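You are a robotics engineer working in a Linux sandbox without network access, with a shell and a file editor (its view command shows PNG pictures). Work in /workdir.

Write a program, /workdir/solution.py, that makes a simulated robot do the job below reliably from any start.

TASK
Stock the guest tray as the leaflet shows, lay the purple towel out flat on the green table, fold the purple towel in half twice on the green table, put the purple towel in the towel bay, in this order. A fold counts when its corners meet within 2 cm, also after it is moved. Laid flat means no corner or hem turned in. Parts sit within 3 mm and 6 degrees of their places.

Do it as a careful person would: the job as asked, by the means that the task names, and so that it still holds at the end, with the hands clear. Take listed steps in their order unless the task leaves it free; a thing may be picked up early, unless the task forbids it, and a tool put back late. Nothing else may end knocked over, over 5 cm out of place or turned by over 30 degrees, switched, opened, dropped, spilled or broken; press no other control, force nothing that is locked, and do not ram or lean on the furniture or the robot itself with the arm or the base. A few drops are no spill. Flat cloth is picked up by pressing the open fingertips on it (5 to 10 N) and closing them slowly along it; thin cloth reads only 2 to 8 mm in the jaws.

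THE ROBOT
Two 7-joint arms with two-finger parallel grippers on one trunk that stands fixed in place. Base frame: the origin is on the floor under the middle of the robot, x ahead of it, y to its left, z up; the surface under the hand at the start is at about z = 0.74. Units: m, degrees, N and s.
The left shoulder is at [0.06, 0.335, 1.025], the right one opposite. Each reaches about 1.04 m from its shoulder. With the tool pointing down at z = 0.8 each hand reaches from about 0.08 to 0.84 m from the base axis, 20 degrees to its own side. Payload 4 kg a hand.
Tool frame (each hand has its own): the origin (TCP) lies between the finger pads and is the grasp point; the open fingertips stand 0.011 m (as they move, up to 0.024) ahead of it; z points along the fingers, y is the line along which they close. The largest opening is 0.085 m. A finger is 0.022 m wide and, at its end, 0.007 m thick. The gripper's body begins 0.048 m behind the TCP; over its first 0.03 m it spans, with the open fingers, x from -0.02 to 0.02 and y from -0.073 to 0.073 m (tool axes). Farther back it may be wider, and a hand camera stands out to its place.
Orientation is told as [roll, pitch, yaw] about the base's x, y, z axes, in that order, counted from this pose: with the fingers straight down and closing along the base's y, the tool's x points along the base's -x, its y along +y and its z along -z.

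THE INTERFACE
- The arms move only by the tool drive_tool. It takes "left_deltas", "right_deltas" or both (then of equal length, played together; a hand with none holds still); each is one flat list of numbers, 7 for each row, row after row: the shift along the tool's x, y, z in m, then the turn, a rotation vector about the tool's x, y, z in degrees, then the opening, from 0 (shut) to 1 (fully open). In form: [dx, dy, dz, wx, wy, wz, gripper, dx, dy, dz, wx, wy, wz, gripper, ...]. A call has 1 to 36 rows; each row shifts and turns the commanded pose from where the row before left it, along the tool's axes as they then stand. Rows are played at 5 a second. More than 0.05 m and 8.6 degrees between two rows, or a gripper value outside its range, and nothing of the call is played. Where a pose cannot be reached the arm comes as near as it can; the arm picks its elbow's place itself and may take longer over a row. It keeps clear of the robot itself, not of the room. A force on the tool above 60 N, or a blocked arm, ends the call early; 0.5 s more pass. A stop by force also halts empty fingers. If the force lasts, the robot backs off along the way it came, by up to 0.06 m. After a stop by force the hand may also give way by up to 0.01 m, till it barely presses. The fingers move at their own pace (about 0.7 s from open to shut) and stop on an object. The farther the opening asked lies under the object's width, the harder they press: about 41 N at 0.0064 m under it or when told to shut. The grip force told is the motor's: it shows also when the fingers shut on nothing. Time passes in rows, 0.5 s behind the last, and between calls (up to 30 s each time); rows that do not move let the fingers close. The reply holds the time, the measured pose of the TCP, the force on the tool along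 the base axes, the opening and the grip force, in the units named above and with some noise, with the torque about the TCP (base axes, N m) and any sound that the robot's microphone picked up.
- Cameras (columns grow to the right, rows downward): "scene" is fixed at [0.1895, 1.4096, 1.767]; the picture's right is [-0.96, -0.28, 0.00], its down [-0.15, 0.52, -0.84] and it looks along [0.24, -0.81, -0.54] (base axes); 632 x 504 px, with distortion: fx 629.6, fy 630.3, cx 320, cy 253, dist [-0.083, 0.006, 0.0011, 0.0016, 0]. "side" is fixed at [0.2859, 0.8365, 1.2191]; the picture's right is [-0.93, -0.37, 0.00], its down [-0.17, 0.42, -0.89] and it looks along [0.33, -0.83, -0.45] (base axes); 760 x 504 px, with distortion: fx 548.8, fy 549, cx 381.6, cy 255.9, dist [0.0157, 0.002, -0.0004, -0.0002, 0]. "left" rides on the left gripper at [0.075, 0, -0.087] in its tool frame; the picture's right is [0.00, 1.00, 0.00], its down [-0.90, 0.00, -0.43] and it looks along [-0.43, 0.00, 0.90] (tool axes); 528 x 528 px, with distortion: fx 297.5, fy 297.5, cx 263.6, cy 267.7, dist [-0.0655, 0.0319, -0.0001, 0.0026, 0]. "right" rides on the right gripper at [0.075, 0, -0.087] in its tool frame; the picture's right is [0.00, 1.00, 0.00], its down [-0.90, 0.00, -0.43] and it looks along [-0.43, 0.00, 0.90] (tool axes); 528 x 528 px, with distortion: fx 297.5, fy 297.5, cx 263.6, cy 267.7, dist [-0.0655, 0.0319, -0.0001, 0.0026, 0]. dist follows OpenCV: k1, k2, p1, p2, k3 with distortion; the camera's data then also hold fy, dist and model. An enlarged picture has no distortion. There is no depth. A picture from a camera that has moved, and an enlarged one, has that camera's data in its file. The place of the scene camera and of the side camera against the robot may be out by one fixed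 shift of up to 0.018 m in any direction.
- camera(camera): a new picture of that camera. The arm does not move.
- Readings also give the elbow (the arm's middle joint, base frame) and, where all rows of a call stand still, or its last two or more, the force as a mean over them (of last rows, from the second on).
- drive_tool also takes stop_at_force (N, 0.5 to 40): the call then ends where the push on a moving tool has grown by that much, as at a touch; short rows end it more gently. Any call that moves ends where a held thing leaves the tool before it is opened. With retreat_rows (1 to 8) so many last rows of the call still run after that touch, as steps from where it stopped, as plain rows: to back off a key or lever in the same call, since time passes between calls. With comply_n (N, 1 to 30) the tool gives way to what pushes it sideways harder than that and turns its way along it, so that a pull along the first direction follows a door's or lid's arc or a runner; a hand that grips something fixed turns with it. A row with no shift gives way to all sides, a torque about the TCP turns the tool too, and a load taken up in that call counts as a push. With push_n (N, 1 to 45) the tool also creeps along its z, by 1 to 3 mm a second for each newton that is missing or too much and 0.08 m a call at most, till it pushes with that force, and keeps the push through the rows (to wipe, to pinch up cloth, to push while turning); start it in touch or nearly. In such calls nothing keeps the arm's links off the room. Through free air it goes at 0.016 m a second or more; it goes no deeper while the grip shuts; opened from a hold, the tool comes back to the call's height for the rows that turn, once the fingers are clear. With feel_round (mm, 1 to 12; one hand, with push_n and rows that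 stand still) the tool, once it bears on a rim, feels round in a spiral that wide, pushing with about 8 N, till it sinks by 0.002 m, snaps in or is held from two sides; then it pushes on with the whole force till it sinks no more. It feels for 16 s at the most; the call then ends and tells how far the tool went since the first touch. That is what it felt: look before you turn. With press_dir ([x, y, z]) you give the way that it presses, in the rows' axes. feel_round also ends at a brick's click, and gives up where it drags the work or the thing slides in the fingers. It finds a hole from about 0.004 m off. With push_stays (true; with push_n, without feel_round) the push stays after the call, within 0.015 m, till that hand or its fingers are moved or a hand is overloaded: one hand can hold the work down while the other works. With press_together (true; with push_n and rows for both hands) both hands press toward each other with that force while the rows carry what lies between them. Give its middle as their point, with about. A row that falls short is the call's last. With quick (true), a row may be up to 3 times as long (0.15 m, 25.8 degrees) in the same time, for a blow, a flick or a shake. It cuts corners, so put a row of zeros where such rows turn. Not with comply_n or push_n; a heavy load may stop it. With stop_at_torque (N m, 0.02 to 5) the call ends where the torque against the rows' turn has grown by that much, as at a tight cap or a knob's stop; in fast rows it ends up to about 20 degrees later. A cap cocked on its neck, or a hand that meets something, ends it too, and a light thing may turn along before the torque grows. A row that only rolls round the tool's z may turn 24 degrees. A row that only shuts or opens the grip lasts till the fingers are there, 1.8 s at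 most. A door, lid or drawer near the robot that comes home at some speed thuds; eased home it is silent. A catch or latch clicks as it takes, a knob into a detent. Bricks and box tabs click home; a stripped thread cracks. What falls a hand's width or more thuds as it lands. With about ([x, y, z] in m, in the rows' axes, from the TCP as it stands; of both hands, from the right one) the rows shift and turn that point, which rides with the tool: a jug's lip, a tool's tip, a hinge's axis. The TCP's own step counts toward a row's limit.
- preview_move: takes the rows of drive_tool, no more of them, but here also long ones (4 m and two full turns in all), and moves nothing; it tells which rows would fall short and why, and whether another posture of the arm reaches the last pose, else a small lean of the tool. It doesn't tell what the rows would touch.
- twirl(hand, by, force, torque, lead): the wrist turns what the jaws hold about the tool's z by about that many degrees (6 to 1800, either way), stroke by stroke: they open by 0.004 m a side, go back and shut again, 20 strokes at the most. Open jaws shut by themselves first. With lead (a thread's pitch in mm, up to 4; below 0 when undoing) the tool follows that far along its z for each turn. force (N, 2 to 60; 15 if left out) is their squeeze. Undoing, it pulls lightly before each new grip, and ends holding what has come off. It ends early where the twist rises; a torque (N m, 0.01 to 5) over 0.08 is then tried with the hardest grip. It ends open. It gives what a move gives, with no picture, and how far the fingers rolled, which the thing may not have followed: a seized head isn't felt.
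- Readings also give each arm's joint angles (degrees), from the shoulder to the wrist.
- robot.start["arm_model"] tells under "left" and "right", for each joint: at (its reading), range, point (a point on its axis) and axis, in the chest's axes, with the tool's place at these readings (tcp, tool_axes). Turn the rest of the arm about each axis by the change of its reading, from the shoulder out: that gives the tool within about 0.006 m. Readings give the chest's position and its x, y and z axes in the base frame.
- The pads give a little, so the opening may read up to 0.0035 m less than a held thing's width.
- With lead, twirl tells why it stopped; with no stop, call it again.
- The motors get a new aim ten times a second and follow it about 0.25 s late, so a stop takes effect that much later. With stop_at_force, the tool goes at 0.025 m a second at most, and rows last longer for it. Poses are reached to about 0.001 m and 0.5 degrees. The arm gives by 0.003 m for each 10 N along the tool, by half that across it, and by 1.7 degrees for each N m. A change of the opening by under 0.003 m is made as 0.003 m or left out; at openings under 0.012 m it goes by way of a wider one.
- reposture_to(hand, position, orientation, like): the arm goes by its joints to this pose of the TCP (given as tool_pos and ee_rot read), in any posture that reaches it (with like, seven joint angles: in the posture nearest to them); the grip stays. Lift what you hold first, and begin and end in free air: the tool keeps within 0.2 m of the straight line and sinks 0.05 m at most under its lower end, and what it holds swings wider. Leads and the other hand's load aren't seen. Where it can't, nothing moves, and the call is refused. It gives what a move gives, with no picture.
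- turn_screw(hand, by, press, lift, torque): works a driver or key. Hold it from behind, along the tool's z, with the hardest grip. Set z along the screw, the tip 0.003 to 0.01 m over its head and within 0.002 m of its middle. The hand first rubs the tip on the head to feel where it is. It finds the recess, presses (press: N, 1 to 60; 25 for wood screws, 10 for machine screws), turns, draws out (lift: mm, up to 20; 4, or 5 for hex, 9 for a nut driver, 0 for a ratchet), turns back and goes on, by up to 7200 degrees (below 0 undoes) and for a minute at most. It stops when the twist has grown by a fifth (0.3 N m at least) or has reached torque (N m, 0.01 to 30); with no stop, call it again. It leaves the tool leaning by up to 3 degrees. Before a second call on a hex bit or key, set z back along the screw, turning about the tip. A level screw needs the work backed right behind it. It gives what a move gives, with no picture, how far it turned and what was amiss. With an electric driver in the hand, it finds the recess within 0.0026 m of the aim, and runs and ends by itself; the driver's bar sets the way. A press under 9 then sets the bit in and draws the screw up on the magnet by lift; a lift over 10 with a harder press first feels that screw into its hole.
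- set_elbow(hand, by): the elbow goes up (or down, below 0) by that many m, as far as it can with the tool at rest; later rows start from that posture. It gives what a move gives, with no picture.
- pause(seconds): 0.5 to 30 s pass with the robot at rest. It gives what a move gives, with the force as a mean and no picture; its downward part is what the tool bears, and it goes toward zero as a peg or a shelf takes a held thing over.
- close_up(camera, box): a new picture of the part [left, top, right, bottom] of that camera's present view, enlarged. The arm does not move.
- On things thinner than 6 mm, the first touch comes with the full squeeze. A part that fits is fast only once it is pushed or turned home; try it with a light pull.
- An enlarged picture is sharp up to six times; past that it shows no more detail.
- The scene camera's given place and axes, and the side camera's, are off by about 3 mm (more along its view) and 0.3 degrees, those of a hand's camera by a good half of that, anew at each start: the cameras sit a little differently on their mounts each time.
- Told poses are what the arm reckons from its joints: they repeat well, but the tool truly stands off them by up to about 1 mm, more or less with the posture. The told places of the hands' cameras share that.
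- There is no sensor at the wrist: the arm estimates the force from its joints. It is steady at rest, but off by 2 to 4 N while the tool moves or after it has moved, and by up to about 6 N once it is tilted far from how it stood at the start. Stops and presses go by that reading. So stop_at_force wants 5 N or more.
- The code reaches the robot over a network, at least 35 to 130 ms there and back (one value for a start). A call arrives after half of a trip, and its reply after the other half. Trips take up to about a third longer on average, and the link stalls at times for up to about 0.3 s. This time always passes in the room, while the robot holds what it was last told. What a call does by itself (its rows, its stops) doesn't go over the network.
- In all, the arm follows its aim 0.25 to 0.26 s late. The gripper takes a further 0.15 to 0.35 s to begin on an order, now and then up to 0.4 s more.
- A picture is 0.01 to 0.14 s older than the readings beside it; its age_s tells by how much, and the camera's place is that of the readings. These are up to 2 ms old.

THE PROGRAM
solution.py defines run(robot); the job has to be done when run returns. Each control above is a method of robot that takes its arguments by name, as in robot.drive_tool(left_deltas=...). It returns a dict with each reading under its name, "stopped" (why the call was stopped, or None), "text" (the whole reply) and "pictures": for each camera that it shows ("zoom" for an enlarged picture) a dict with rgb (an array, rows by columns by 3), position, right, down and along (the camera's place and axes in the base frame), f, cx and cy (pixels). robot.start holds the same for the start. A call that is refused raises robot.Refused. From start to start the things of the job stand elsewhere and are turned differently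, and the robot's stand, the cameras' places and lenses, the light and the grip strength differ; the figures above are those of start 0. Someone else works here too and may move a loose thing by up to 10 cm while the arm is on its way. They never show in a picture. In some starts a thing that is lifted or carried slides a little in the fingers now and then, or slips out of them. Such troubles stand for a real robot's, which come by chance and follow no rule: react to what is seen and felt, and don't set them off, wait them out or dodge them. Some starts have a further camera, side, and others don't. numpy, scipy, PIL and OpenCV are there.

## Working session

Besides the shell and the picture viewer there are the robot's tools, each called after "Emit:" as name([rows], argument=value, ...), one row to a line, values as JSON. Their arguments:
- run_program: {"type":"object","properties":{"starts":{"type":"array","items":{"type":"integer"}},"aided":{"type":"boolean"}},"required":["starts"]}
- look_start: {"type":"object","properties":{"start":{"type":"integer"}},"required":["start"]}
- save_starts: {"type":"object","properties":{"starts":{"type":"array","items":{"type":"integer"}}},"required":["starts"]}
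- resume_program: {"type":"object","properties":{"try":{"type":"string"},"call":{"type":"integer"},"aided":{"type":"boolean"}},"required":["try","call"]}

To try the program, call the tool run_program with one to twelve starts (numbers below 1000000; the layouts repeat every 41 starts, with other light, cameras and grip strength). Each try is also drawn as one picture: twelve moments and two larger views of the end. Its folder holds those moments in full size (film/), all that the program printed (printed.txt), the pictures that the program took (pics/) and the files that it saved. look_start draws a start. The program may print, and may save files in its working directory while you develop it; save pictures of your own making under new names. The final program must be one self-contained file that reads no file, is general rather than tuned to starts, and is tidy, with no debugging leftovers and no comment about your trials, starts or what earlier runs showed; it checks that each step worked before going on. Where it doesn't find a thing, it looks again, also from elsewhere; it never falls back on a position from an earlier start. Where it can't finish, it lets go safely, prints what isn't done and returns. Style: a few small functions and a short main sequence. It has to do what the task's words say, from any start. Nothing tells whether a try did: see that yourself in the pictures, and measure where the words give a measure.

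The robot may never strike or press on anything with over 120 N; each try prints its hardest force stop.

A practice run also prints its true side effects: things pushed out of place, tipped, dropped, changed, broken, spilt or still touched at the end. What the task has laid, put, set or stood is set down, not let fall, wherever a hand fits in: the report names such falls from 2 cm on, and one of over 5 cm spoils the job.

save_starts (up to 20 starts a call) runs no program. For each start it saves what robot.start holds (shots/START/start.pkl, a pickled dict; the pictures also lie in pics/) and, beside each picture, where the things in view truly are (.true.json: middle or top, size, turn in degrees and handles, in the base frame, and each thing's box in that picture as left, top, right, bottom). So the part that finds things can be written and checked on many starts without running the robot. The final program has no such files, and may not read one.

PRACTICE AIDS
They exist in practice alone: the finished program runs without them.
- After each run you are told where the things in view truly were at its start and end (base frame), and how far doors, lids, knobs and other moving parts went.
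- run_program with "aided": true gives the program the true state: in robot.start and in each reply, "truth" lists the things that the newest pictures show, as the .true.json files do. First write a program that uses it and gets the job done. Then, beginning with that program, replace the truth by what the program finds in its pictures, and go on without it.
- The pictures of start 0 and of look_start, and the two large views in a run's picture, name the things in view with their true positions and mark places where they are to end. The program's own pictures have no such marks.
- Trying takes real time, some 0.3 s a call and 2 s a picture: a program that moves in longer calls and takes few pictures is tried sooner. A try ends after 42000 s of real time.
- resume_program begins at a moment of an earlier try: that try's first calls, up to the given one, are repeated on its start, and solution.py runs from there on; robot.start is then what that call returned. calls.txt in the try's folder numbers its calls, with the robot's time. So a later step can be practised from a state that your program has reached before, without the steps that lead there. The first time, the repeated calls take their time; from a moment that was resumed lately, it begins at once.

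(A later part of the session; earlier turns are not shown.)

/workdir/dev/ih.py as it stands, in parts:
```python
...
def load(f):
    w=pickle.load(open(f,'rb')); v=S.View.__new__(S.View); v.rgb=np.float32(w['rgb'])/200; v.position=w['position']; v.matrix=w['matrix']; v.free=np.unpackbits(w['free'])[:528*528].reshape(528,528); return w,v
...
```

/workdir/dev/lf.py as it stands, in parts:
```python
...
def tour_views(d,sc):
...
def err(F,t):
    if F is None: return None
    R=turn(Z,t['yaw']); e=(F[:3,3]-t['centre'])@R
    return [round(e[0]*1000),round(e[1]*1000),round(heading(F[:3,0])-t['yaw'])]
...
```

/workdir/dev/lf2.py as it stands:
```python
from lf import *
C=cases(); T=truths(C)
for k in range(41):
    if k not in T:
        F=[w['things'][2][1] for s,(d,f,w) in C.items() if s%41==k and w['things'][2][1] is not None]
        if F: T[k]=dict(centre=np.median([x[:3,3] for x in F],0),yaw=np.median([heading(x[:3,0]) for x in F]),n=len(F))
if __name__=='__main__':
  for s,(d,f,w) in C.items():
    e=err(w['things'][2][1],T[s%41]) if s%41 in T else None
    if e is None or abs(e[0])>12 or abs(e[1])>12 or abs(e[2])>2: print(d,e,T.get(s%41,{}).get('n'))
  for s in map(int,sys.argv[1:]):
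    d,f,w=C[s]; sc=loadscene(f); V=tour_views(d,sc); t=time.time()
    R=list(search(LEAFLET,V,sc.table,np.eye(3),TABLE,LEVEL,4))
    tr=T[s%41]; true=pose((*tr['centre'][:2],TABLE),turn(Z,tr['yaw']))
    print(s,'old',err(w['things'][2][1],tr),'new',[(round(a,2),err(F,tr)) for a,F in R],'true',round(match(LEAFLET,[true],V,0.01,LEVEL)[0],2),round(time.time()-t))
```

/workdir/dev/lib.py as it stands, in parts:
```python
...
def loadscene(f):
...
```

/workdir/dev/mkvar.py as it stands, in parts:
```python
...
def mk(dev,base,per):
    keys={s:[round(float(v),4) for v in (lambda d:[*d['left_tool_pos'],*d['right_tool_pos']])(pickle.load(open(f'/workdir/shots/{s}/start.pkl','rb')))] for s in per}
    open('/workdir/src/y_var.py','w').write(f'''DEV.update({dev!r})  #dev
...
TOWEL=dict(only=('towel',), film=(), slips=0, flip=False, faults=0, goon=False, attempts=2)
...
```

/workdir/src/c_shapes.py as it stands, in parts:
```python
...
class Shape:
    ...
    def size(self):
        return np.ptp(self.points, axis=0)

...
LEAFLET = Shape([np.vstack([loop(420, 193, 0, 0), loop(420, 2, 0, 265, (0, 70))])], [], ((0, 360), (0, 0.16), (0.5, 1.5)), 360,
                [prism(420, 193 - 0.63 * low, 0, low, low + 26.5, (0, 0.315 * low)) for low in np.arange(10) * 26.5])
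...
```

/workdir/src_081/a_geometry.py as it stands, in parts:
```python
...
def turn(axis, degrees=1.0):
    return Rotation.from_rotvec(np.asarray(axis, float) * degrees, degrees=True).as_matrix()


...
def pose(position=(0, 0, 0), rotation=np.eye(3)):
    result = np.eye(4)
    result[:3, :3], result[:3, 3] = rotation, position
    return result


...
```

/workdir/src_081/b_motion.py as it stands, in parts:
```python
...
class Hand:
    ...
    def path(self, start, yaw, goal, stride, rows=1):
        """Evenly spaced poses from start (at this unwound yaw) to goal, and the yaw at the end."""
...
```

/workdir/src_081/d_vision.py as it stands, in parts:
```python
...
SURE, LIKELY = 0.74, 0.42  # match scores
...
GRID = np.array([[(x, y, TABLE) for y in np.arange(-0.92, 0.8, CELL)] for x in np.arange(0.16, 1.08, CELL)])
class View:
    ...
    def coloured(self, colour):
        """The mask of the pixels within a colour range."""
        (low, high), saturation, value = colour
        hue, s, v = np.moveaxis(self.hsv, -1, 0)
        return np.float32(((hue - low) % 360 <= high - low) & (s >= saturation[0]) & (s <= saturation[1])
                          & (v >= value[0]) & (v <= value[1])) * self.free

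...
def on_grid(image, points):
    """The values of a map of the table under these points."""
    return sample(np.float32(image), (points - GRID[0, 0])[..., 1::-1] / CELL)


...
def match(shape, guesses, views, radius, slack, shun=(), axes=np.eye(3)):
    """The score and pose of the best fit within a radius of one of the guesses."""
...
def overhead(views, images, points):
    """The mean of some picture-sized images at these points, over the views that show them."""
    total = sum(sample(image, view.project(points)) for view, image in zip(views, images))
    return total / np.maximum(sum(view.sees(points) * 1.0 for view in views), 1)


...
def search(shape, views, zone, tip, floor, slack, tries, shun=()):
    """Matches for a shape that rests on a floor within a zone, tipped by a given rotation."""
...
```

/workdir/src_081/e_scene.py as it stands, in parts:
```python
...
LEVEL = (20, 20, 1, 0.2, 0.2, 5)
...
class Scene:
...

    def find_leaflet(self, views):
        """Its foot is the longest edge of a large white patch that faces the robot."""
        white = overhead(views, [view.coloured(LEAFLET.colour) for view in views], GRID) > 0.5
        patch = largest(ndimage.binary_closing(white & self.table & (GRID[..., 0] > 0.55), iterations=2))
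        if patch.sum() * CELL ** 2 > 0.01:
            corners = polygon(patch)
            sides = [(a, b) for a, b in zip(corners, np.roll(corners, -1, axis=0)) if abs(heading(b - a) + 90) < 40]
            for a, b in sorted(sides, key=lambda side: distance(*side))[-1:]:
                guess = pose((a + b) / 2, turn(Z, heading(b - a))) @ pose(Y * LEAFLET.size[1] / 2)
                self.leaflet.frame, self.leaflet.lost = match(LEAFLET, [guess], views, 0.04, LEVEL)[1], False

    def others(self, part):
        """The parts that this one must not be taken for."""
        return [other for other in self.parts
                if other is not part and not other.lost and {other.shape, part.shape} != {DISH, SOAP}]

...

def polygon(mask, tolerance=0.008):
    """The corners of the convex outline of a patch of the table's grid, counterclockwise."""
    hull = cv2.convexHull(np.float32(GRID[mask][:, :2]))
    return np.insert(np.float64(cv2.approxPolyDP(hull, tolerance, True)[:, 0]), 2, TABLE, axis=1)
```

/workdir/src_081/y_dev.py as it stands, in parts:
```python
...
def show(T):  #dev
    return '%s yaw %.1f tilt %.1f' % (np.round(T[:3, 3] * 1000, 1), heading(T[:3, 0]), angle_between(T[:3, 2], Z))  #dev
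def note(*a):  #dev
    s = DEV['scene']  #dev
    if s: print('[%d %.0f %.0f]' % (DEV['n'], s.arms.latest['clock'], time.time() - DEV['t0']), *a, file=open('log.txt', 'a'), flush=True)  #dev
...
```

View /workdir/view/ex.png

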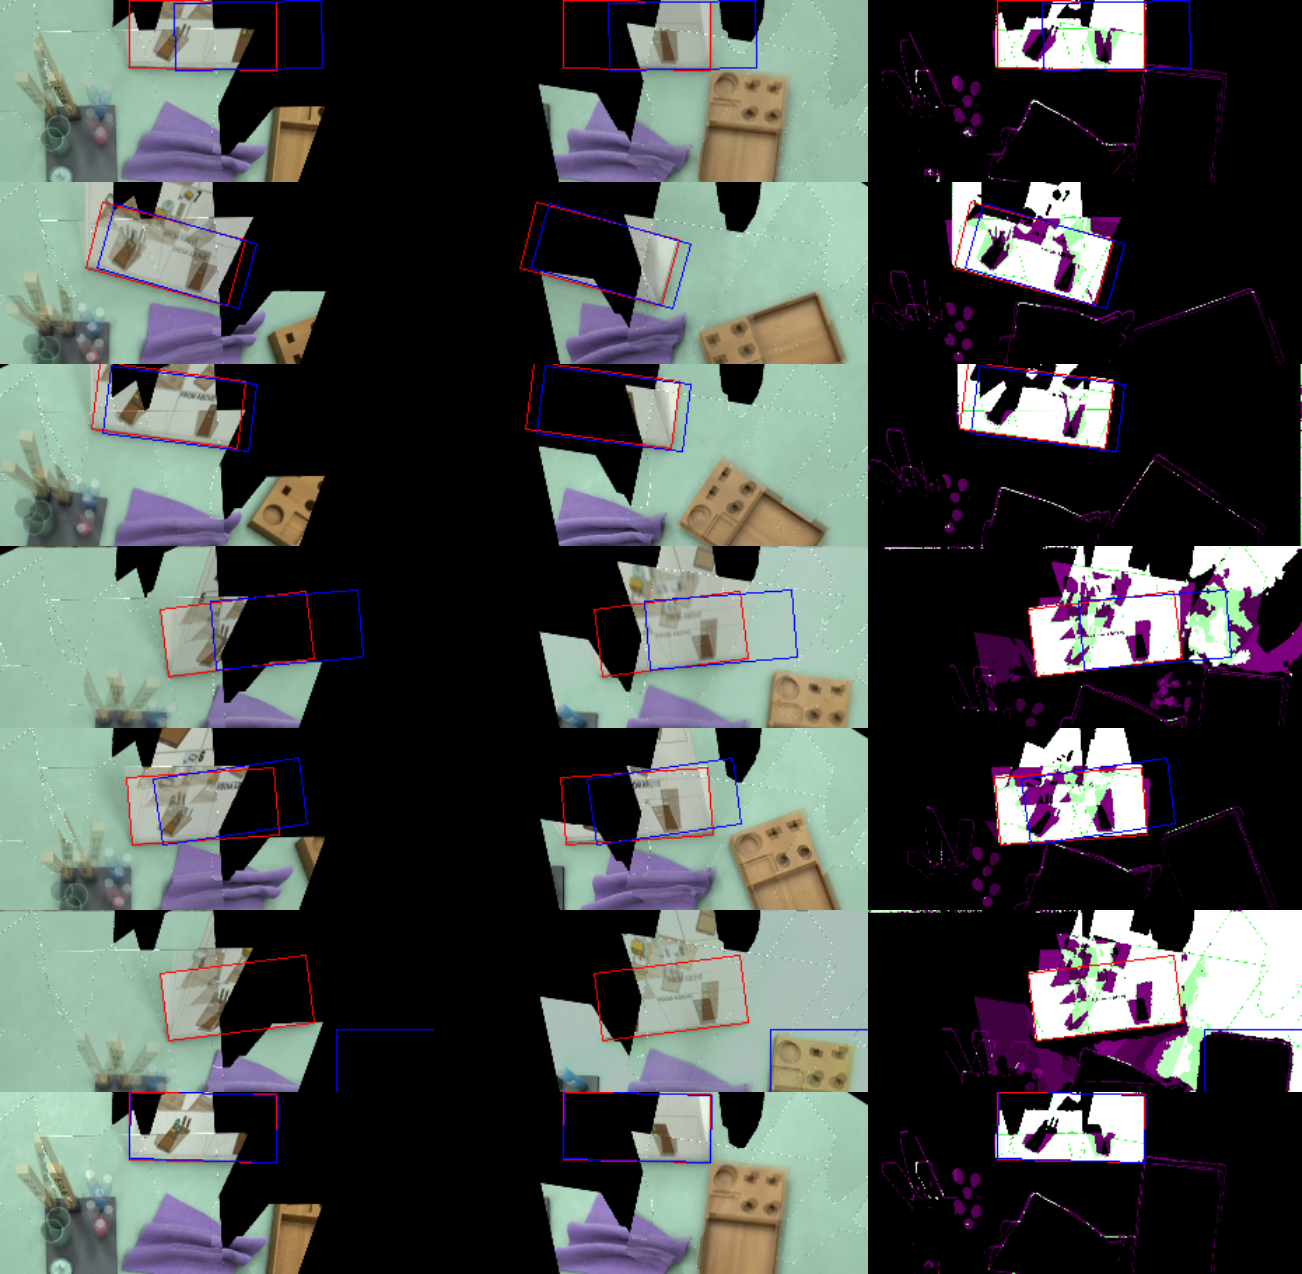

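```bash
cd /workdir; cat > dev/lf4.py <<'E'
from lf2 import *
def find(sc,views):
    white = overhead(views, [view.coloured(LEAFLET.colour) for view in views], GRID)
    foot = np.outer(np.linspace(-0.5, 0.5, 43), X) * LEAFLET.size[0] - Y * LEAFLET.size[1] / 2
    middles, fits = GRID[::2, ::2][(sc.table & (GRID[..., 0] > 0.55))[::2, ::2]], []
    for yaw in range(-130, -49, 2):
        behind, before = (on_grid(white, middles[:, None] + (foot + Y * by) @ turn(Z, yaw).T) for by in (0.009, -0.009))
        step = (behind - before).mean(1)
        fits.append((step.max(), pose(middles[step.argmax()], turn(Z, yaw))))
    return max(fits,key=by_score)
E=[]
for s in (list(map(int,sys.argv[1:])) or C):
    d,f,w=C[s]; sc=loadscene(f); V=tour_views(d,sc); t=time.time(); tr=T[s%41]
    a,F=find(sc,V); t=time.time()-t; F2=match(LEAFLET,[F],V,0.008,LEVEL)[1]
    E.append([a,*err(w['things'][2][1],tr),*err(F,tr),*err(F2,tr)])
    if max(np.abs(E[-1][1:]))>12 or a<0.75: print(s,np.round(E[-1],2),round(t,1))
E=np.array(E); print(len(E)); print(np.round(np.percentile(E,[0,5,50,95,100],axis=0),2))
E
python3 dev/lf4.py 2>&1 | cut -c1-400
```

```text
16 [ 0.95  3.    1.    0.   14.    2.   -1.    1.    2.    0.  ] 1.5
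352 [  0.96 131.     0.     2.     4.    -3.     1.     1.     3.     0.  ] 1.6
26 [  0.91   0.     1.     0.   -17.    -3.     0.    -1.     2.     1.  ] 1.3
574 [ 0.97 33.    2.   -1.    0.   -2.   -1.   -4.    2.   -1.  ] 1.5
597 [ 0.98 34.   -5.    0.   -2.   -1.    0.    2.   -4.    0.  ] 1.4
617 [  0.97 144.    -4.    -2.    -5.    -2.    -1.    -2.     0.     0.  ] 1.5
619 [ 0.97 79.    8.    4.    4.    0.    0.    1.    3.    0.  ] 1.4
658 [   0.93  470.   -244.     -7.      3.     -3.      1.      3.      0.      0.  ] 1.4
678 [  0.94   0.     0.     0.   -15.    -1.    -1.     0.     1.    -1.  ] 1.4
100
[[   0.89   -3.   -244.     -7.    -17.     -6.     -2.     -4.     -4.     -1.  ]
 [   0.92   -1.05   -3.05   -1.    -10.     -4.     -1.     -3.     -1.05   -1.  ]
 [   0.97    0.      0.      0.      0.     -1.      0.      0.      1.      0.  ]
 [   0.99   33.05    3.      1.      9.1     3.      1.      3.      3.05    1.  ]
 [   0.99  470.      8.      4.     14.      5.      2.      4.      4.      1.  ]]
```

```bash
cd /workdir; python3 - <<'E'
import cv2,glob,numpy as np
a=[cv2.imread(f) for f in sorted(glob.glob('runs/083_start592/t*_look.jpg'))[-4:-1]]
b=[cv2.imread(f) for f in sorted(glob.glob('runs/077_start592/t*_look.jpg'))[-3:]]
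cv2.imwrite('view/ex2.png',np.vstack([np.hstack(a),np.hstack(b)]))
E
grep -A12 "shown" runs/077_start592/log.txt | head -12 | cut -c1-420;  grep -A8 "379 805" runs/083_start592/log.txt | cut -c1-420; cd dev; python3 f1.py 077 080 081 083
```

```text
[36 94 312] shown 318 1.0
[38 99 336] TOWEL pinched [('left', 0.0068, 'G21.6', [3.6, -0.9, 6.0], array([0.674 , 0.2216, 0.7678]), np.float64(0.0435), [15.1, 61.9, 13.7, 56.8, -13.7, 67.3, 87.5]), ('right', 0.0043, 'G43.6', [2.6, 3.5, 6.9], array([ 0.6737, -0.0655,  0.7676]), np.float64(0.0449), [19.8, 69.4, -8.2, 39.2, 5.5, 75.9, 66.0])]
[38 99 336]    true [[672, 235, 743], [399, 229, 743], [402, -86, 743], [673, -75, 749]] 0.91 0.765
[39 103 361] TOWEL turned 
[39 103 361]    true [[443, 213, 759], [399, 229, 743], [402, -86, 743], [445, -83, 765]] 0.5 0.781
[40 107 375] TOWEL let go 
[40 107 375]    true [[385, 216, 750], [399, 230, 743], [401, -86, 743], [402, -85, 757]] 0.51 0.762
[46 110 383] TOWEL look [[545, 226], [386, 211], [399, -85], [555, -94]] [159 296 155 320] 0.0484
[46 110 383]    true [[385, 216, 750], [399, 230, 743], [401, -86, 743], [402, -85, 757]] 0.51 0.762
[46 110 383] AIM [[394, 228, 740], [401, -87, 740], [461, 226, 740], [469, -42, 740]] left 1
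[49 116 390] shown 389 1.0
[51 121 417] TOWEL pinched [('left', 0.0068, 'G24.3', [0.1, 3.1, 7.1], array([0.4622, 0.1843, 0.7703]), np.float64(0.0462), [26.6, 39.6, 19.6, 114.2, -43.6, 32.9, 25.3])]
[379 805 1473] shown 304 1.0
[381 810 1494] TOWEL pinched [('left', 0.0043, 'G43.6', [-1.4, -0.8, 7.8], array([0.6715, 0.2219, 0.7692]), np.float64(0.046), [15.6, 61.6, 14.7, 57.3, -14.6, 67.4, 88.0]), ('right', 0.0043, 'G44.0', [2.1, 3.1, 4.9], array([ 0.6724, -0.0662,  0.7674]), np.float64(0.0452), [17.1, 70.2, -18.2, 39.2, 15.4, 76.5, 61.8])]
[381 810 1494]    true [[670, 235, 747], [400, 226, 743], [402, -87, 743], [672, -78, 749]] 0.9 0.767
[382 814 1515] TOWEL turned 
[382 814 1515]    true [[445, 208, 760], [400, 226, 743], [402, -88, 743], [446, -81, 765]] 0.5 0.781
[383 818 1526] TOWEL let go 
[383 818 1526]    true [[429, 231, 758], [401, 228, 743], [400, -87, 743], [403, -81, 760]] 0.51 0.763
[389 821 1533] TOWEL look [[557, 223], [404, 222], [400, -85], [555, -95]] [152 306 154 318] 0.0481
[389 821 1533]    true [[429, 231, 758], [401, 228, 743], [400, -87, 743], [403, -81, 760]] 0.51 0.763
           inset  over    eA    eB   eBn   eAn    mB   mBn     w shear  Lfar Lleft Lnear   yaw draws  pinA pinAn   tuA  tuAn    DC   DCn     x     y
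077_574        9     2     1    -1    -1    -1    -1    -1   4.3    16   306   311   309     2     1     1    42    13   -42     3    -1   349   205
077_577       15     0     0     1    -0     2    -1    -2   4.4    -0   317   317   313    -3     2     0    43    14   -45    -3    -3   316    46
077_580       11     2     1    -1     0     1    -2    -1   3.8    -7   317   317   313    -1     2     1    44    16   -44    -1     0   303    78
077_584       11    -0     1     0     0     0     0     0   4.5    -5   318   316   313    13     2     0    43    14   -45    -4     0   406   -35
077_592       13    14     2     1    -2     0    -1     0   6.8    -8   317   315   314     0     2     2    42    14   -42    -1    -1   401   228
077_594       13     7     3     3    -2     1    -2    -2   6.4    -9   317   316   312    -0     2     3    43    13   -43    -2     2   353    88
077_597       17     9     4     2    -1    -1    -1    -7   4.5    -8   309   316   321    -6     5    -1    41    13   -44    10   -14   415   238
077_598       16     4    -1     0     1     1    -1    -1   4.5    -7   316   312   314    -1     2     2    43    19   -43    -3    -4   443   166
077_604       15     1    -1    -2    -0    -1    -1    -0   8.0   -11   314   316   313     1     2    -1    39    16   -43    -2    -3   404   104
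077_606       12     8     0     2    -2     0    -0    -1   6.4    -4   318   314   313    -0     2     1    42    16   -42    -4     2   305   194
077_609        9     3     1    -1     2     2     0     0   7.2   -10   316   316   314    -1     2     2    42    16   -43    -1     3   402    72
077_614       16     1    -2    -2    -4    -2    -4    -1   6.5   -13   306   320   308     1     1    -0    41    16   -43    -3    -7   406    91
080_616       10    -3     3     2    -2    -0    -2    -2   4.4    -7   315   314   314    -1     2     2    43    10   -44    -5    -2   299    68
080_617       11    -2     3     1    -0    -0    -3    -4   4.8    -3   317   316   313    -1     2    -0    42    12   -44    -6     2   306    46
080_619       15     5    -0    -1     2     2    -4    -2   4.3    11   310   314   308     3     1     1    44    16   -45    -5     2   346   106
080_620       15    -1     1     2    -1     1    -2     0   5.6    11   307   314   309    -0     1     0    43    15   -44    -2     3   363    89
080_623       16     2     1     1     0     1    -4    -2   5.6     7   311   314   305     4     1     0    41    14   -44    -2    -2   348   109
080_627        8    -2     2    -1     0     1    -2     0   4.8    -9   317   312   310    -2     2     2    43    13   -43   -10     4   406    71
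080_629       15    -3     3     1    -2    -0    -2     0   4.4   -13   317   313   309    -1     2     2    42    14   -43    -7    -8   413   183
080_634       15     5     2     2     1     1    -3    -3   4.4    -8   316   315   312    -0     2     0    43    15   -44    -5     2   351   100
080_636       18    -1     0     2    -1     0    -2    -0   5.9    11   309   313   305     1     1     0    42    15   -43    -3    -0   405   182
080_638       14     5     2     1    -0     1    -2    -2   4.4   -12   316   315   312    -1     2     1    43    15   -41    -5     1   402   220
080_642       11     1     1     1    -0    -0    -2    -2   4.3    -4   315   313   313    -1     2     1    42    13   -44    -5     3   258   161
080_650       12    -1     1    -1     0     1    -1    -1   3.9    -7   316   315   312     0     2     0    43    15   -44    -4    -3   400   127
081_657       12     0     2     1     0     1    -1     1   4.0    14   306   311   309     2     1     1    43    13   -43     2    -3   294    65
081_658        8    -4     2     1    -2    -1    -2     0   4.9    -8   316   314   312    -1     2     4    43    13   -45    -6     5   307    44
081_661       12    -1     0     1    -1     1    -2     0   6.3    11   307   312   308    -1     1     2    42    14   -44    -1     0   369    91
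081_662       11     0    -0    -2     1     2    -1    -1   5.6   -11   316   313   312     0     2     2    42    14   -45    -5     2   307    78
081_665       17    -3     1     2    -2    -1     0     0   7.6    -6   318   315   312     0     2     1    40    15   -44    -8    -1   408    82
081_668       16    -1     2     1    -1    -0     0     0   6.8    -8   316   318   313    -0     2     1    40    14   -45    -5    -1   397    68
081_671       16    -0     1     2    -0     1    -1     0   4.4   -10   317   313   312    -2     2     1    42    16   -43   -11     3   406    68
081_674       12    -2     0    -0    -2     0    -1    -1   6.0    -7   317   317   313    -0     2     1    41    15   -43    -7     0   400   227
081_678       13     3     0     0     0     0    -1    -2   4.0    -6   317   316   314    -0     2     1    42    14   -43    -5    -1   303    45
081_681       12     1     1     1    -0    -0    -2    -1   4.3    -6   317   316   312    -5     2    -0    41    12   -44    -5     0   333    33
081_685       15     3     2    -1    -3    -1     0    -3   4.4    -4   311   320   323     4     3    -1    44    13   -45     2    -6   290   206
081_690       13     2     1     0    -1     0    -3    -6   4.6    -6   315   317   312     0     2     0    43    13   -43    -5    -3   401   147
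083_557       14    -0     2    -0    -1    -1    -1     0   6.8   -13   317   314   312    -0     2    -1    39    14   -43    -5     0   443   165
083_573       12    -0     0     0    -1     0    -3    -1   4.0    -7   307   318   308     4     1    -1    44    13   -45    -4    -9   393    83
083_580       13     5     2     0     0    -0    -1    -2   3.8    -9   315   316   319    -1     3     1    43    14   -44    -2     1   296    78
083_584       14    -2     1     1    -1     0    -1    -0   4.7   -11   318   316   313    14     2     2    44    12   -46   -10     1   400   -33
083_592       -2   -28     1     3    -3     0    -3    -2   4.3   -11   317   315   311     0     2     1    44    15   -43    -6    -3   402   222
083_616       11    -1     3     2    -4    -1    -2    -3   4.4    -6   316   317   314    -0     2     1    42    12   -43    -6    -3   295    67
083_617       11    -2     4     1    -2     1    -1     0   6.4    21   310   311   308    -3     1     0    42    12   -45    -0    -4   326    43
mean        12.7   0.6   1.2   0.6  -0.8   0.2  -1.6  -1.3   5.1  -4.0 314.2 315.1 312.0   0.4   1.9   0.8  42.3  14.1 -43.7  -3.7  -1.0 362.1 109.7
sd           3.3   5.7   1.3   1.3   1.4   1.0   1.1   1.6   1.1   8.6   3.9   2.1   3.4   3.5   0.7   1.1   1.2   1.6   1.0   3.6   3.7  49.3  68.5
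c inset     1.00  0.63 -0.14 -0.03  0.13 -0.06  0.11 -0.06  0.21  0.06 -0.19  0.16  0.02  0.02  0.07 -0.31 -0.34  0.24 -0.03  0.13 -0.23  0.21  0.01
c over      0.63  1.00  0.02 -0.20  0.25  0.06  0.19 -0.16  0.12  0.05 -0.10  0.07  0.24 -0.07  0.19 -0.05 -0.11  0.09  0.16  0.39 -0.02 -0.08  0.10
```

View /workdir/view/ex2.png

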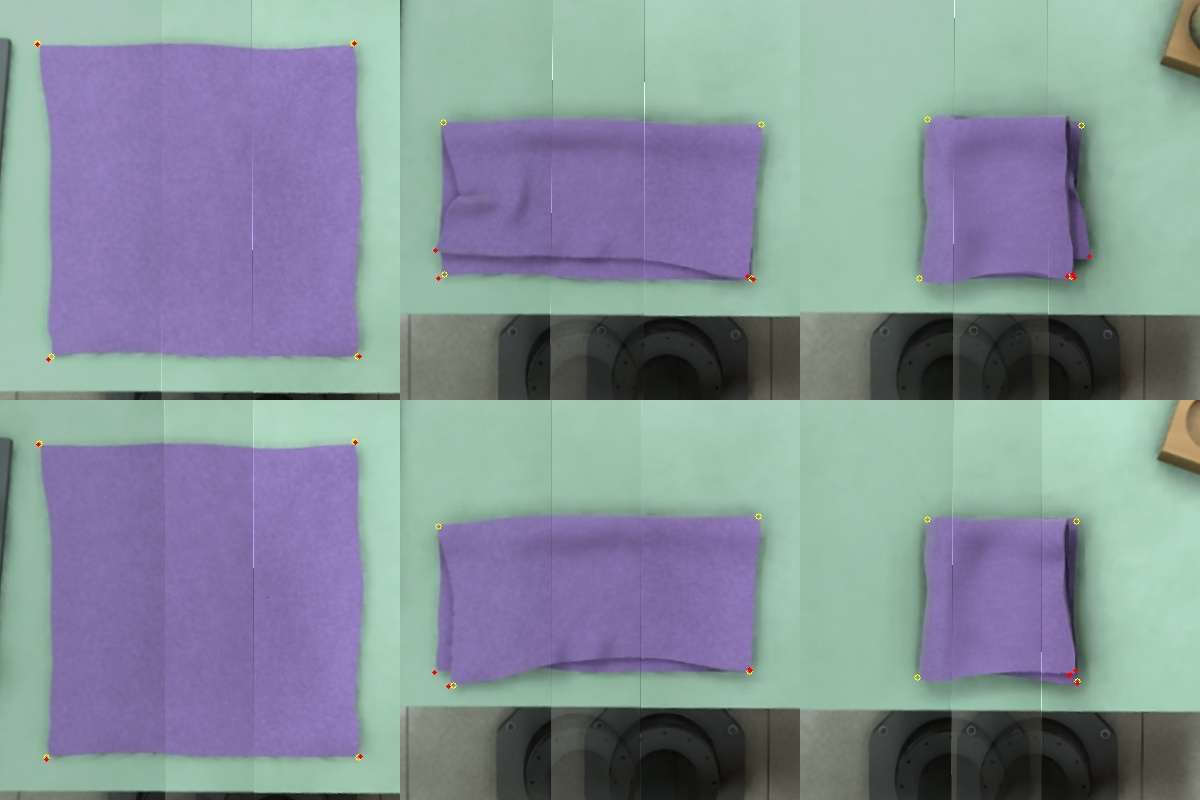

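```bash
cd /workdir; grep -n "polygon" src/*.py; cd dev; python3 - <<'E'
from sub import *
import re
p='/workdir/src/e_scene.py'; s=open(p).read()
a=s.index("    def find_leaflet(self, views):"); b=s.index("    def others(self, part):")
s=s[:a]+'''    def find_leaflet(self, views):
        """Its foot is a line of its width, facing the robot, behind which the map of the table turns white."""
        white = overhead(views, [view.coloured(LEAFLET.colour) for view in views], GRID)
        foot = (np.outer(np.linspace(-0.5, 0.5, 43), X) - Y / 2) * LEAFLET.size
        middles, best = GRID[::2, ::2][(self.table & (GRID[..., 0] > 0.55))[::2, ::2]], (0, None)
        for yaw in range(-130, -49, 2):
            behind, before = (on_grid(white, middles[:, None] + (foot + Y * by) @ turn(Z, yaw).T) for by in (0.009, -0.009))
            step = (behind - before).mean(1)
            best = max(best, (step.max(), pose(middles[step.argmax()], turn(Z, yaw))), key=by_score)
        note('leaflet', round(best[0], 2), best[1] is not None and show(best[1]))  #dev
        if best[0] > LIKELY:
            self.leaflet.frame, self.leaflet.lost = match(LEAFLET, [best[1]], views, 0.008, LEVEL)[1], False

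'''+s[b:]
s=s[:s.index("\n\ndef polygon(")]
open(p,'w').write(s)
from mkvar import *
mk(dict(TOWEL, only=None, attempts=12), {}, {})
E
cd ..; tail -8 src/e_scene.py; cat > dev/lf5.py <<'E'
from lf2 import *
for s in (352,574,617,658,557,26):
    d,f,w=C[s]; sc=loadscene(f); V=tour_views(d,sc); sc.leaflet.frame=None; sc.find_leaflet(V); print(s,err(sc.leaflet.frame,T[s%41]))
E
python3 dev/lf5.py
```

```text
src/e_scene.py:160:            corners = polygon(patch)
src/e_scene.py:232:def polygon(mask, tolerance=0.008):
2174 solution.py
        thing.lost = score < LIKELY
        if not thing.lost:
            thing.frame = by_print(thing.shape, frame, views) if lies(frame) else frame


def largest(mask):
    labels, count = ndimage.label(ndimage.binary_opening(mask))
    return labels == 1 + np.argmax(np.bincount(labels.ravel(), minlength=2)[1:])
352 [1, 3, 0]
574 [-4, 2, -1]
617 [-2, 0, 0]
658 [3, 0, 0]
557 [-1, 1, 0]
26 [-1, 2, 1]
```

```bash
cd /workdir; grep -n "other way round" -B7 -A3 runs/083_start592/log.txt | cut -c1-220 | head -60; grep -n "close soap dish" runs/083_start592/log.txt | cut -c1-200
```

```text
98-[126 273 503] lowered toothbrush box 0.7 [-0.1 -0.3 -0.8] r[ 0.2  0.1 -0.1] [2.1, 2.0, 2.9] [10.8, 53.3, 5.8, 52.1, 2.5, 61.2, -27.4]
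99-[131 277 511] check seated/free 0.85 0.85
100-[131 277 511] print -0.074
101-[131 277 511] check toothbrush box 0.85 [3, -11, 2] 0.0 TRUE err [0.3 0.5 0.2] yaw 161.0 tilt 0 z 0.825
102-[131 277 512] relay soap dish left 0.8 [ 508. -124.  740.] yaw 0.0 tilt 0.0 grip [ 0.   0.  23.1] yaw -90.0 tilt 180.0
103-[134 285 522] close soap dish [[0.79, 0.78], [0.83, 0.86]] [451.9 477.1 762.1] yaw 179.0 tilt 173.9
104-[134 285 522]   level 0.79 [448.6 476.4 765. ] yaw 178.0 tilt 180.0 TRUE err [-0.4  1.4  0. ] yaw 178.0 tilt 0 z 0.756
105:[134 285 522] Trouble: Trouble('the soap dish lies the other way round')
106-[149 302 546] update tray 0.89 [ 662.1 -373.9  739.2] yaw -18.8 tilt 0.0
107-[149 302 546] update board 0.79 [579.8 377.1 738.2] yaw 85.1 tilt 0.3
108-[149 302 546] update soap dish 1.04 [448.5 474.8 766.7] yaw 177.5 tilt 177.9
--
122-[160 357 670] SLID
123-[162 360 674] set down -0.6 [-0.6, 2.6, 4.2]
124-[163 362 677] relay soap dish right 3.33 [ 508. -124.  740.] yaw -90.0 tilt 0.0 grip [-8.7  0.  27.5] yaw 180.0 tilt 150.0
125-[165 369 684] elbow right 0.053 [-41.4, 64.4, -39.1, 100.6, -31.3, 46.2, 131.9]
126-[166 371 686]    -> [-21.2, 55.8, -6.2, 101.5, -59.1, 64.8, 153.9]
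127-[167 371 687] close soap dish [[0.61, 0.65], [0.76, 0.79]] [ 507.8 -135.1  777. ] yaw 85.0 tilt 93.3
128-[167 371 687]   level 0.75 [ 507.8 -134.1  777. ] yaw -97.4 tilt 90.0 TRUE err [ 0.8 -1.1 -0. ] yaw 90.0 tilt 90 z 0.777
129:[167 371 687] Trouble: Trouble('the soap dish lies the other way round')
130-[182 389 711] update tray 0.91 [ 662.3 -374.3  739.4] yaw -18.7 tilt 0.0
131-[182 389 711] update board 0.87 [579.8 377.  738.1] yaw 85.0 tilt 0.3
132-[182 389 711] update soap dish 0.83 [ 507.6 -134.2  777.8] yaw 143.9 tilt 90.6
103:[134 285 522] close soap dish [[0.79, 0.78], [0.83, 0.86]] [451.9 477.1 762.1] yaw 179.0 tilt 173.9
115:[153 341 643] close soap dish [[0.79, 0.79], [0.45, 0.63]] [450.9 475.1 767.5] yaw 178.3 tilt 178.3
127:[167 371 687] close soap dish [[0.61, 0.65], [0.76, 0.79]] [ 507.8 -135.1  777. ] yaw 85.0 tilt 93.3
137:[185 400 730] close soap dish [[0.94, 0.81], [0.83, 0.86]] [ 508.2 -134.1  776.8] yaw 88.3 tilt 90.1
144:[196 425 766] close soap dish [[1.3, 0.91], [0.87, 0.9]] [ 504.  -115.8  738.9] yaw -135.6 tilt 0.2
```

```bash
cd /workdir; python3 - <<'E'
import glob,re,numpy as np,collections
R=collections.defaultdict(list)
for f in sorted(glob.glob('runs/0[5-8]*_start*/log.txt')):
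    L=open(f).read().split('\n')
    for a,b in zip(L,L[1:]):
        m=re.search(r'close (\w[\w ]*) (\[\[.*\]\]) .* tilt ([0-9.]+)',a); t=re.search(r'TRUE err .* tilt (\d+)',b)
        if m and t:
            v=eval(m.group(2))
            if len(v)==2: R[m.group(1)].append((round(v[1][0]-v[0][0],2),v,float(m.group(3)),int(t.group(1)),f[5:-8],a[:6]))
for k,v in R.items():
    print(k,len(v),np.percentile([x[0] for x in v],[0,5,50,95,99,100]))
    for x in sorted(v,reverse=True)[:7]: print('   ',x)
E
python3 - <<'E'
import sys; sys.path.insert(0,'/workdir/dev')
import cv2,glob,numpy as np,pickle
ims=[]
for f in sorted(glob.glob('/workdir/runs/083_start592/v*soapdish_close.pkl'))[:4]:
    w=pickle.load(open(f,'rb')); ims.append(w['rgb'][130:400,130:400,::-1])
cv2.imwrite('/workdir/view/ex.png',np.hstack(ims))
E
```

```text
cup 85 [-0.71   -0.66   -0.61   -0.54   -0.3908  0.13  ]
    (0.13, [[0.11, 0.23], [0.24, 0.27]], 164.6, 0, '067_start413', '[16 44')
    (-0.49, [[1.08, 0.68], [0.59, 0.62]], 0.5, 0, '071_start13', '[27 67')
    (-0.52, [[1.22, 0.78], [0.7, 0.73]], 9.0, 9, '083_start616', '[16 42')
    (-0.53, [[1.26, 0.8], [0.73, 0.76]], 0.7, 0, '067_start441', '[16 35')
    (-0.54, [[1.24, 0.78], [0.7, 0.73]], 0.3, 0, '071_start12', '[16 27')
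    (-0.54, [[1.18, 0.77], [0.64, 0.67]], 0.4, 0, '070_start520', '[27 80')
    (-0.55, [[1.26, 0.81], [0.71, 0.74]], 1.5, 0, '056_start343', '[27 68')
lid 85 [-0.28  -0.25  -0.22  -0.142 -0.11  -0.11 ]
    (-0.11, [[0.73, 0.73], [0.62, 0.65]], 2.3, 0, '070_start495', '[56 13')
    (-0.11, [[0.69, 0.69], [0.58, 0.61]], 2.6, 0, '056_start335', '[58 12')
    (-0.13, [[0.68, 0.68], [0.55, 0.58]], 2.4, 0, '070_start499', '[137 3')
    (-0.14, [[0.78, 0.78], [0.64, 0.67]], 2.0, 0, '070_start499', '[104 2')
    (-0.14, [[0.72, 0.72], [0.58, 0.61]], 2.2, 0, '056_start352', '[56 12')
    (-0.15, [[0.75, 0.75], [0.6, 0.63]], 2.5, 0, '067_start413', '[120 2')
    (-0.15, [[0.75, 0.75], [0.6, 0.63]], 1.9, 0, '083_start557', '[56 10')
soap dish 73 [-0.47   -0.444  -0.37   -0.14    0.0708  0.15  ]
    (0.15, [[0.61, 0.65], [0.76, 0.79]], 93.3, 90, '083_start592', '[167 3')
    (0.04, [[0.79, 0.78], [0.83, 0.86]], 173.9, 0, '083_start592', '[134 2')
    (-0.05, [[0.97, 0.81], [0.92, 0.95]], 1.7, 0, '083_start617', '[147 3')
    (-0.11, [[0.94, 0.81], [0.83, 0.86]], 90.1, 90, '083_start592', '[185 4')
    (-0.16, [[1.04, 0.82], [0.88, 0.91]], 7.0, 7, '056_start352', '[135 2')
    (-0.24, [[1.13, 0.89], [0.89, 0.92]], 0.1, 0, '056_start343', '[143 2')
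    (-0.24, [[1.12, 0.87], [0.88, 0.91]], 7.0, 7, '070_start516', '[135 2')
shampoo 138 [-0.34   -0.2815 -0.23   -0.19   -0.18   -0.17  ]
    (-0.17, [[0.91, 0.91], [0.74, 0.77]], 0.5, 0, '083_start617', '[209 4')
    (-0.18, [[0.92, 0.92], [0.74, 0.77]], 0.1, 0, '083_start617', '[181 3')
    (-0.18, [[0.86, 0.86], [0.68, 0.71]], 90.1, 90, '070_start499', '[297 6')
    (-0.19, [[0.9, 0.9], [0.71, 0.74]], 0.3, 0, '070_start516', '[193 3')
    (-0.19, [[0.88, 0.88], [0.69, 0.72]], 0.1, 0, '070_start520', '[193 4')
    (-0.19, [[0.88, 0.88], [0.69, 0.72]], 0.1, 0, '067_start430', '[234 4')
    (-0.19, [[0.88, 0.88], [0.69, 0.72]], 0.1, 0, '056_start339', '[220 4')
body wash 110 [-0.36   -0.26   -0.205  -0.1745 -0.1509 -0.15  ]
    (-0.15, [[0.87, 0.87], [0.72, 0.75]], 0.1, 0, '083_start617', '[236 4')
    (-0.15, [[0.85, 0.85], [0.7, 0.73]], 0.2, 0, '083_start557', '[236 4')
    (-0.16, [[0.87, 0.87], [0.71, 0.74]], 0.3, 0, '083_start580', '[231 4')
    (-0.16, [[0.85, 0.85], [0.69, 0.72]], 6.4, 0, '070_start516', '[235 4')
    (-0.17, [[0.87, 0.87], [0.7, 0.73]], 0.1, 0, '056_start339', '[255 5')
    (-0.17, [[0.86, 0.86], [0.69, 0.72]], 0.2, 0, '070_start516', '[237 4')
    (-0.18, [[0.89, 0.89], [0.71, 0.74]], 0.2, 0, '067_start399', '[352 7')
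```

View /workdir/view/ex.png

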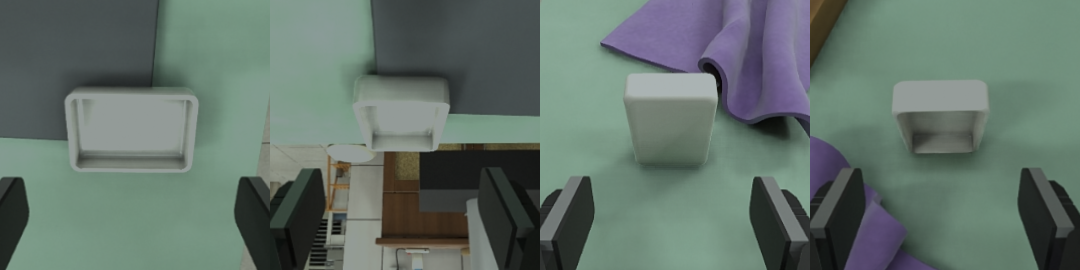

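```bash
cd /workdir && wc -l src/*.py && grep -n "def either_way_up" -A45 src/g_parts.py
```

```text
   108 src/a_geometry.py
   158 src/b_motion.py
   112 src/c_shapes.py
   350 src/d_vision.py
   231 src/e_scene.py
   259 src/f_planning.py
   352 src/g_parts.py
   436 src/h_towel.py
    69 src/y_dev.py
    29 src/y_trial.py
     6 src/y_var.py
    64 src/z_main.py
  2174 total
28:def either_way_up(scene, part, view):
29-    """The fit of the part near where it was, end for end if that matches better."""
30-    shape, fits = part.shape.bare(), []
31-    ends = (0,) if part.shape in (BOX, SOAP) else (0, 180)
32-    for guess, end in zip(rocked(shape, part.frame, np.outer(ends, part.frame[:3, 1])), ends):
33-        yawed = rocked(shape, guess, np.outer((0, -12, 12, -24, 24) if tilt_of(part.frame) > 45 else (0,), Z))
34-        score, frame = match(shape, yawed, [view], 0.012, LOOSE, [other.middle for other in scene.others(part)])
35-        fits.append((score + hollowness(shape, frame, view) - 0.03 * bool(end), score, frame))
36-    note('close', part.name, [np.round(f[:2], 2).tolist() for f in fits], show(max(fits, key=by_score)[2]))  #dev
37-    return max(fits, key=by_score)[1:]
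38-
39-
40-def floor_under(scene, part, point):
41-    """The height of what the part stands on there: its seat, the board or the table."""
42-    seat = scene.seat(part)[:3, 3]
43-    if part.deep and np.linalg.norm(flat(point - seat)) < 0.012:
44-        return seat[2]
45-    return TABLE + (BOARD.size[2] if scene.board.covers(point) else 0)
46-
47-
48-def close_look(scene, hand, part, tool, opening):
49-    """Hover at a pose and fit the part from there. One that rests level on a floor is fitted as just that."""
50-    park(scene, hand.other)
51-    travel(scene, hand, tool, min(opening, JAWS)).arrive()
52-    view, shape = scene.look(hand), part.shape.bare()
53-    score, frame = either_way_up(scene, part, view)
54-    middle = place(frame, shape.middle)
55-    floor = floor_under(scene, part, middle)
56-    rolls = (0, 90) if shape.symmetry and lies(frame) else (0,)
57-    levels = [resting(shape, levelled(frame[:3, :3] @ turn(Z, roll)), middle, floor) for roll in rolls]
58-    level_score, level = match(shape, levels, [view], 0.008, (5, 5, 0.1, 0.1, 0.1, 10))
59-    note('  level', round(level_score, 2), show(level), truly(scene, part, level))  #dev
60-    if level_score > score - 0.06:
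61-        score, frame = level_score, level
62-    keep(view, part.name + '_close', [(part.shape, frame)])  #dev
63-    if score < (SURE if shape.label else 0.5):
64-        raise part.missed(f'the {part.name} is no longer where it was')
65-    part.frame = by_print(part.shape, tidied(part, frame), [view])
66-    return view
67-
68-
69-def find_label(scene, hand, part):
70-    """Look at a standing bottle from one side after another; tells whether its label has been seen."""
71-    misfit = np.zeros(360)
72-    for _ in range(4):
73-        planner = Planner(scene, part)
```

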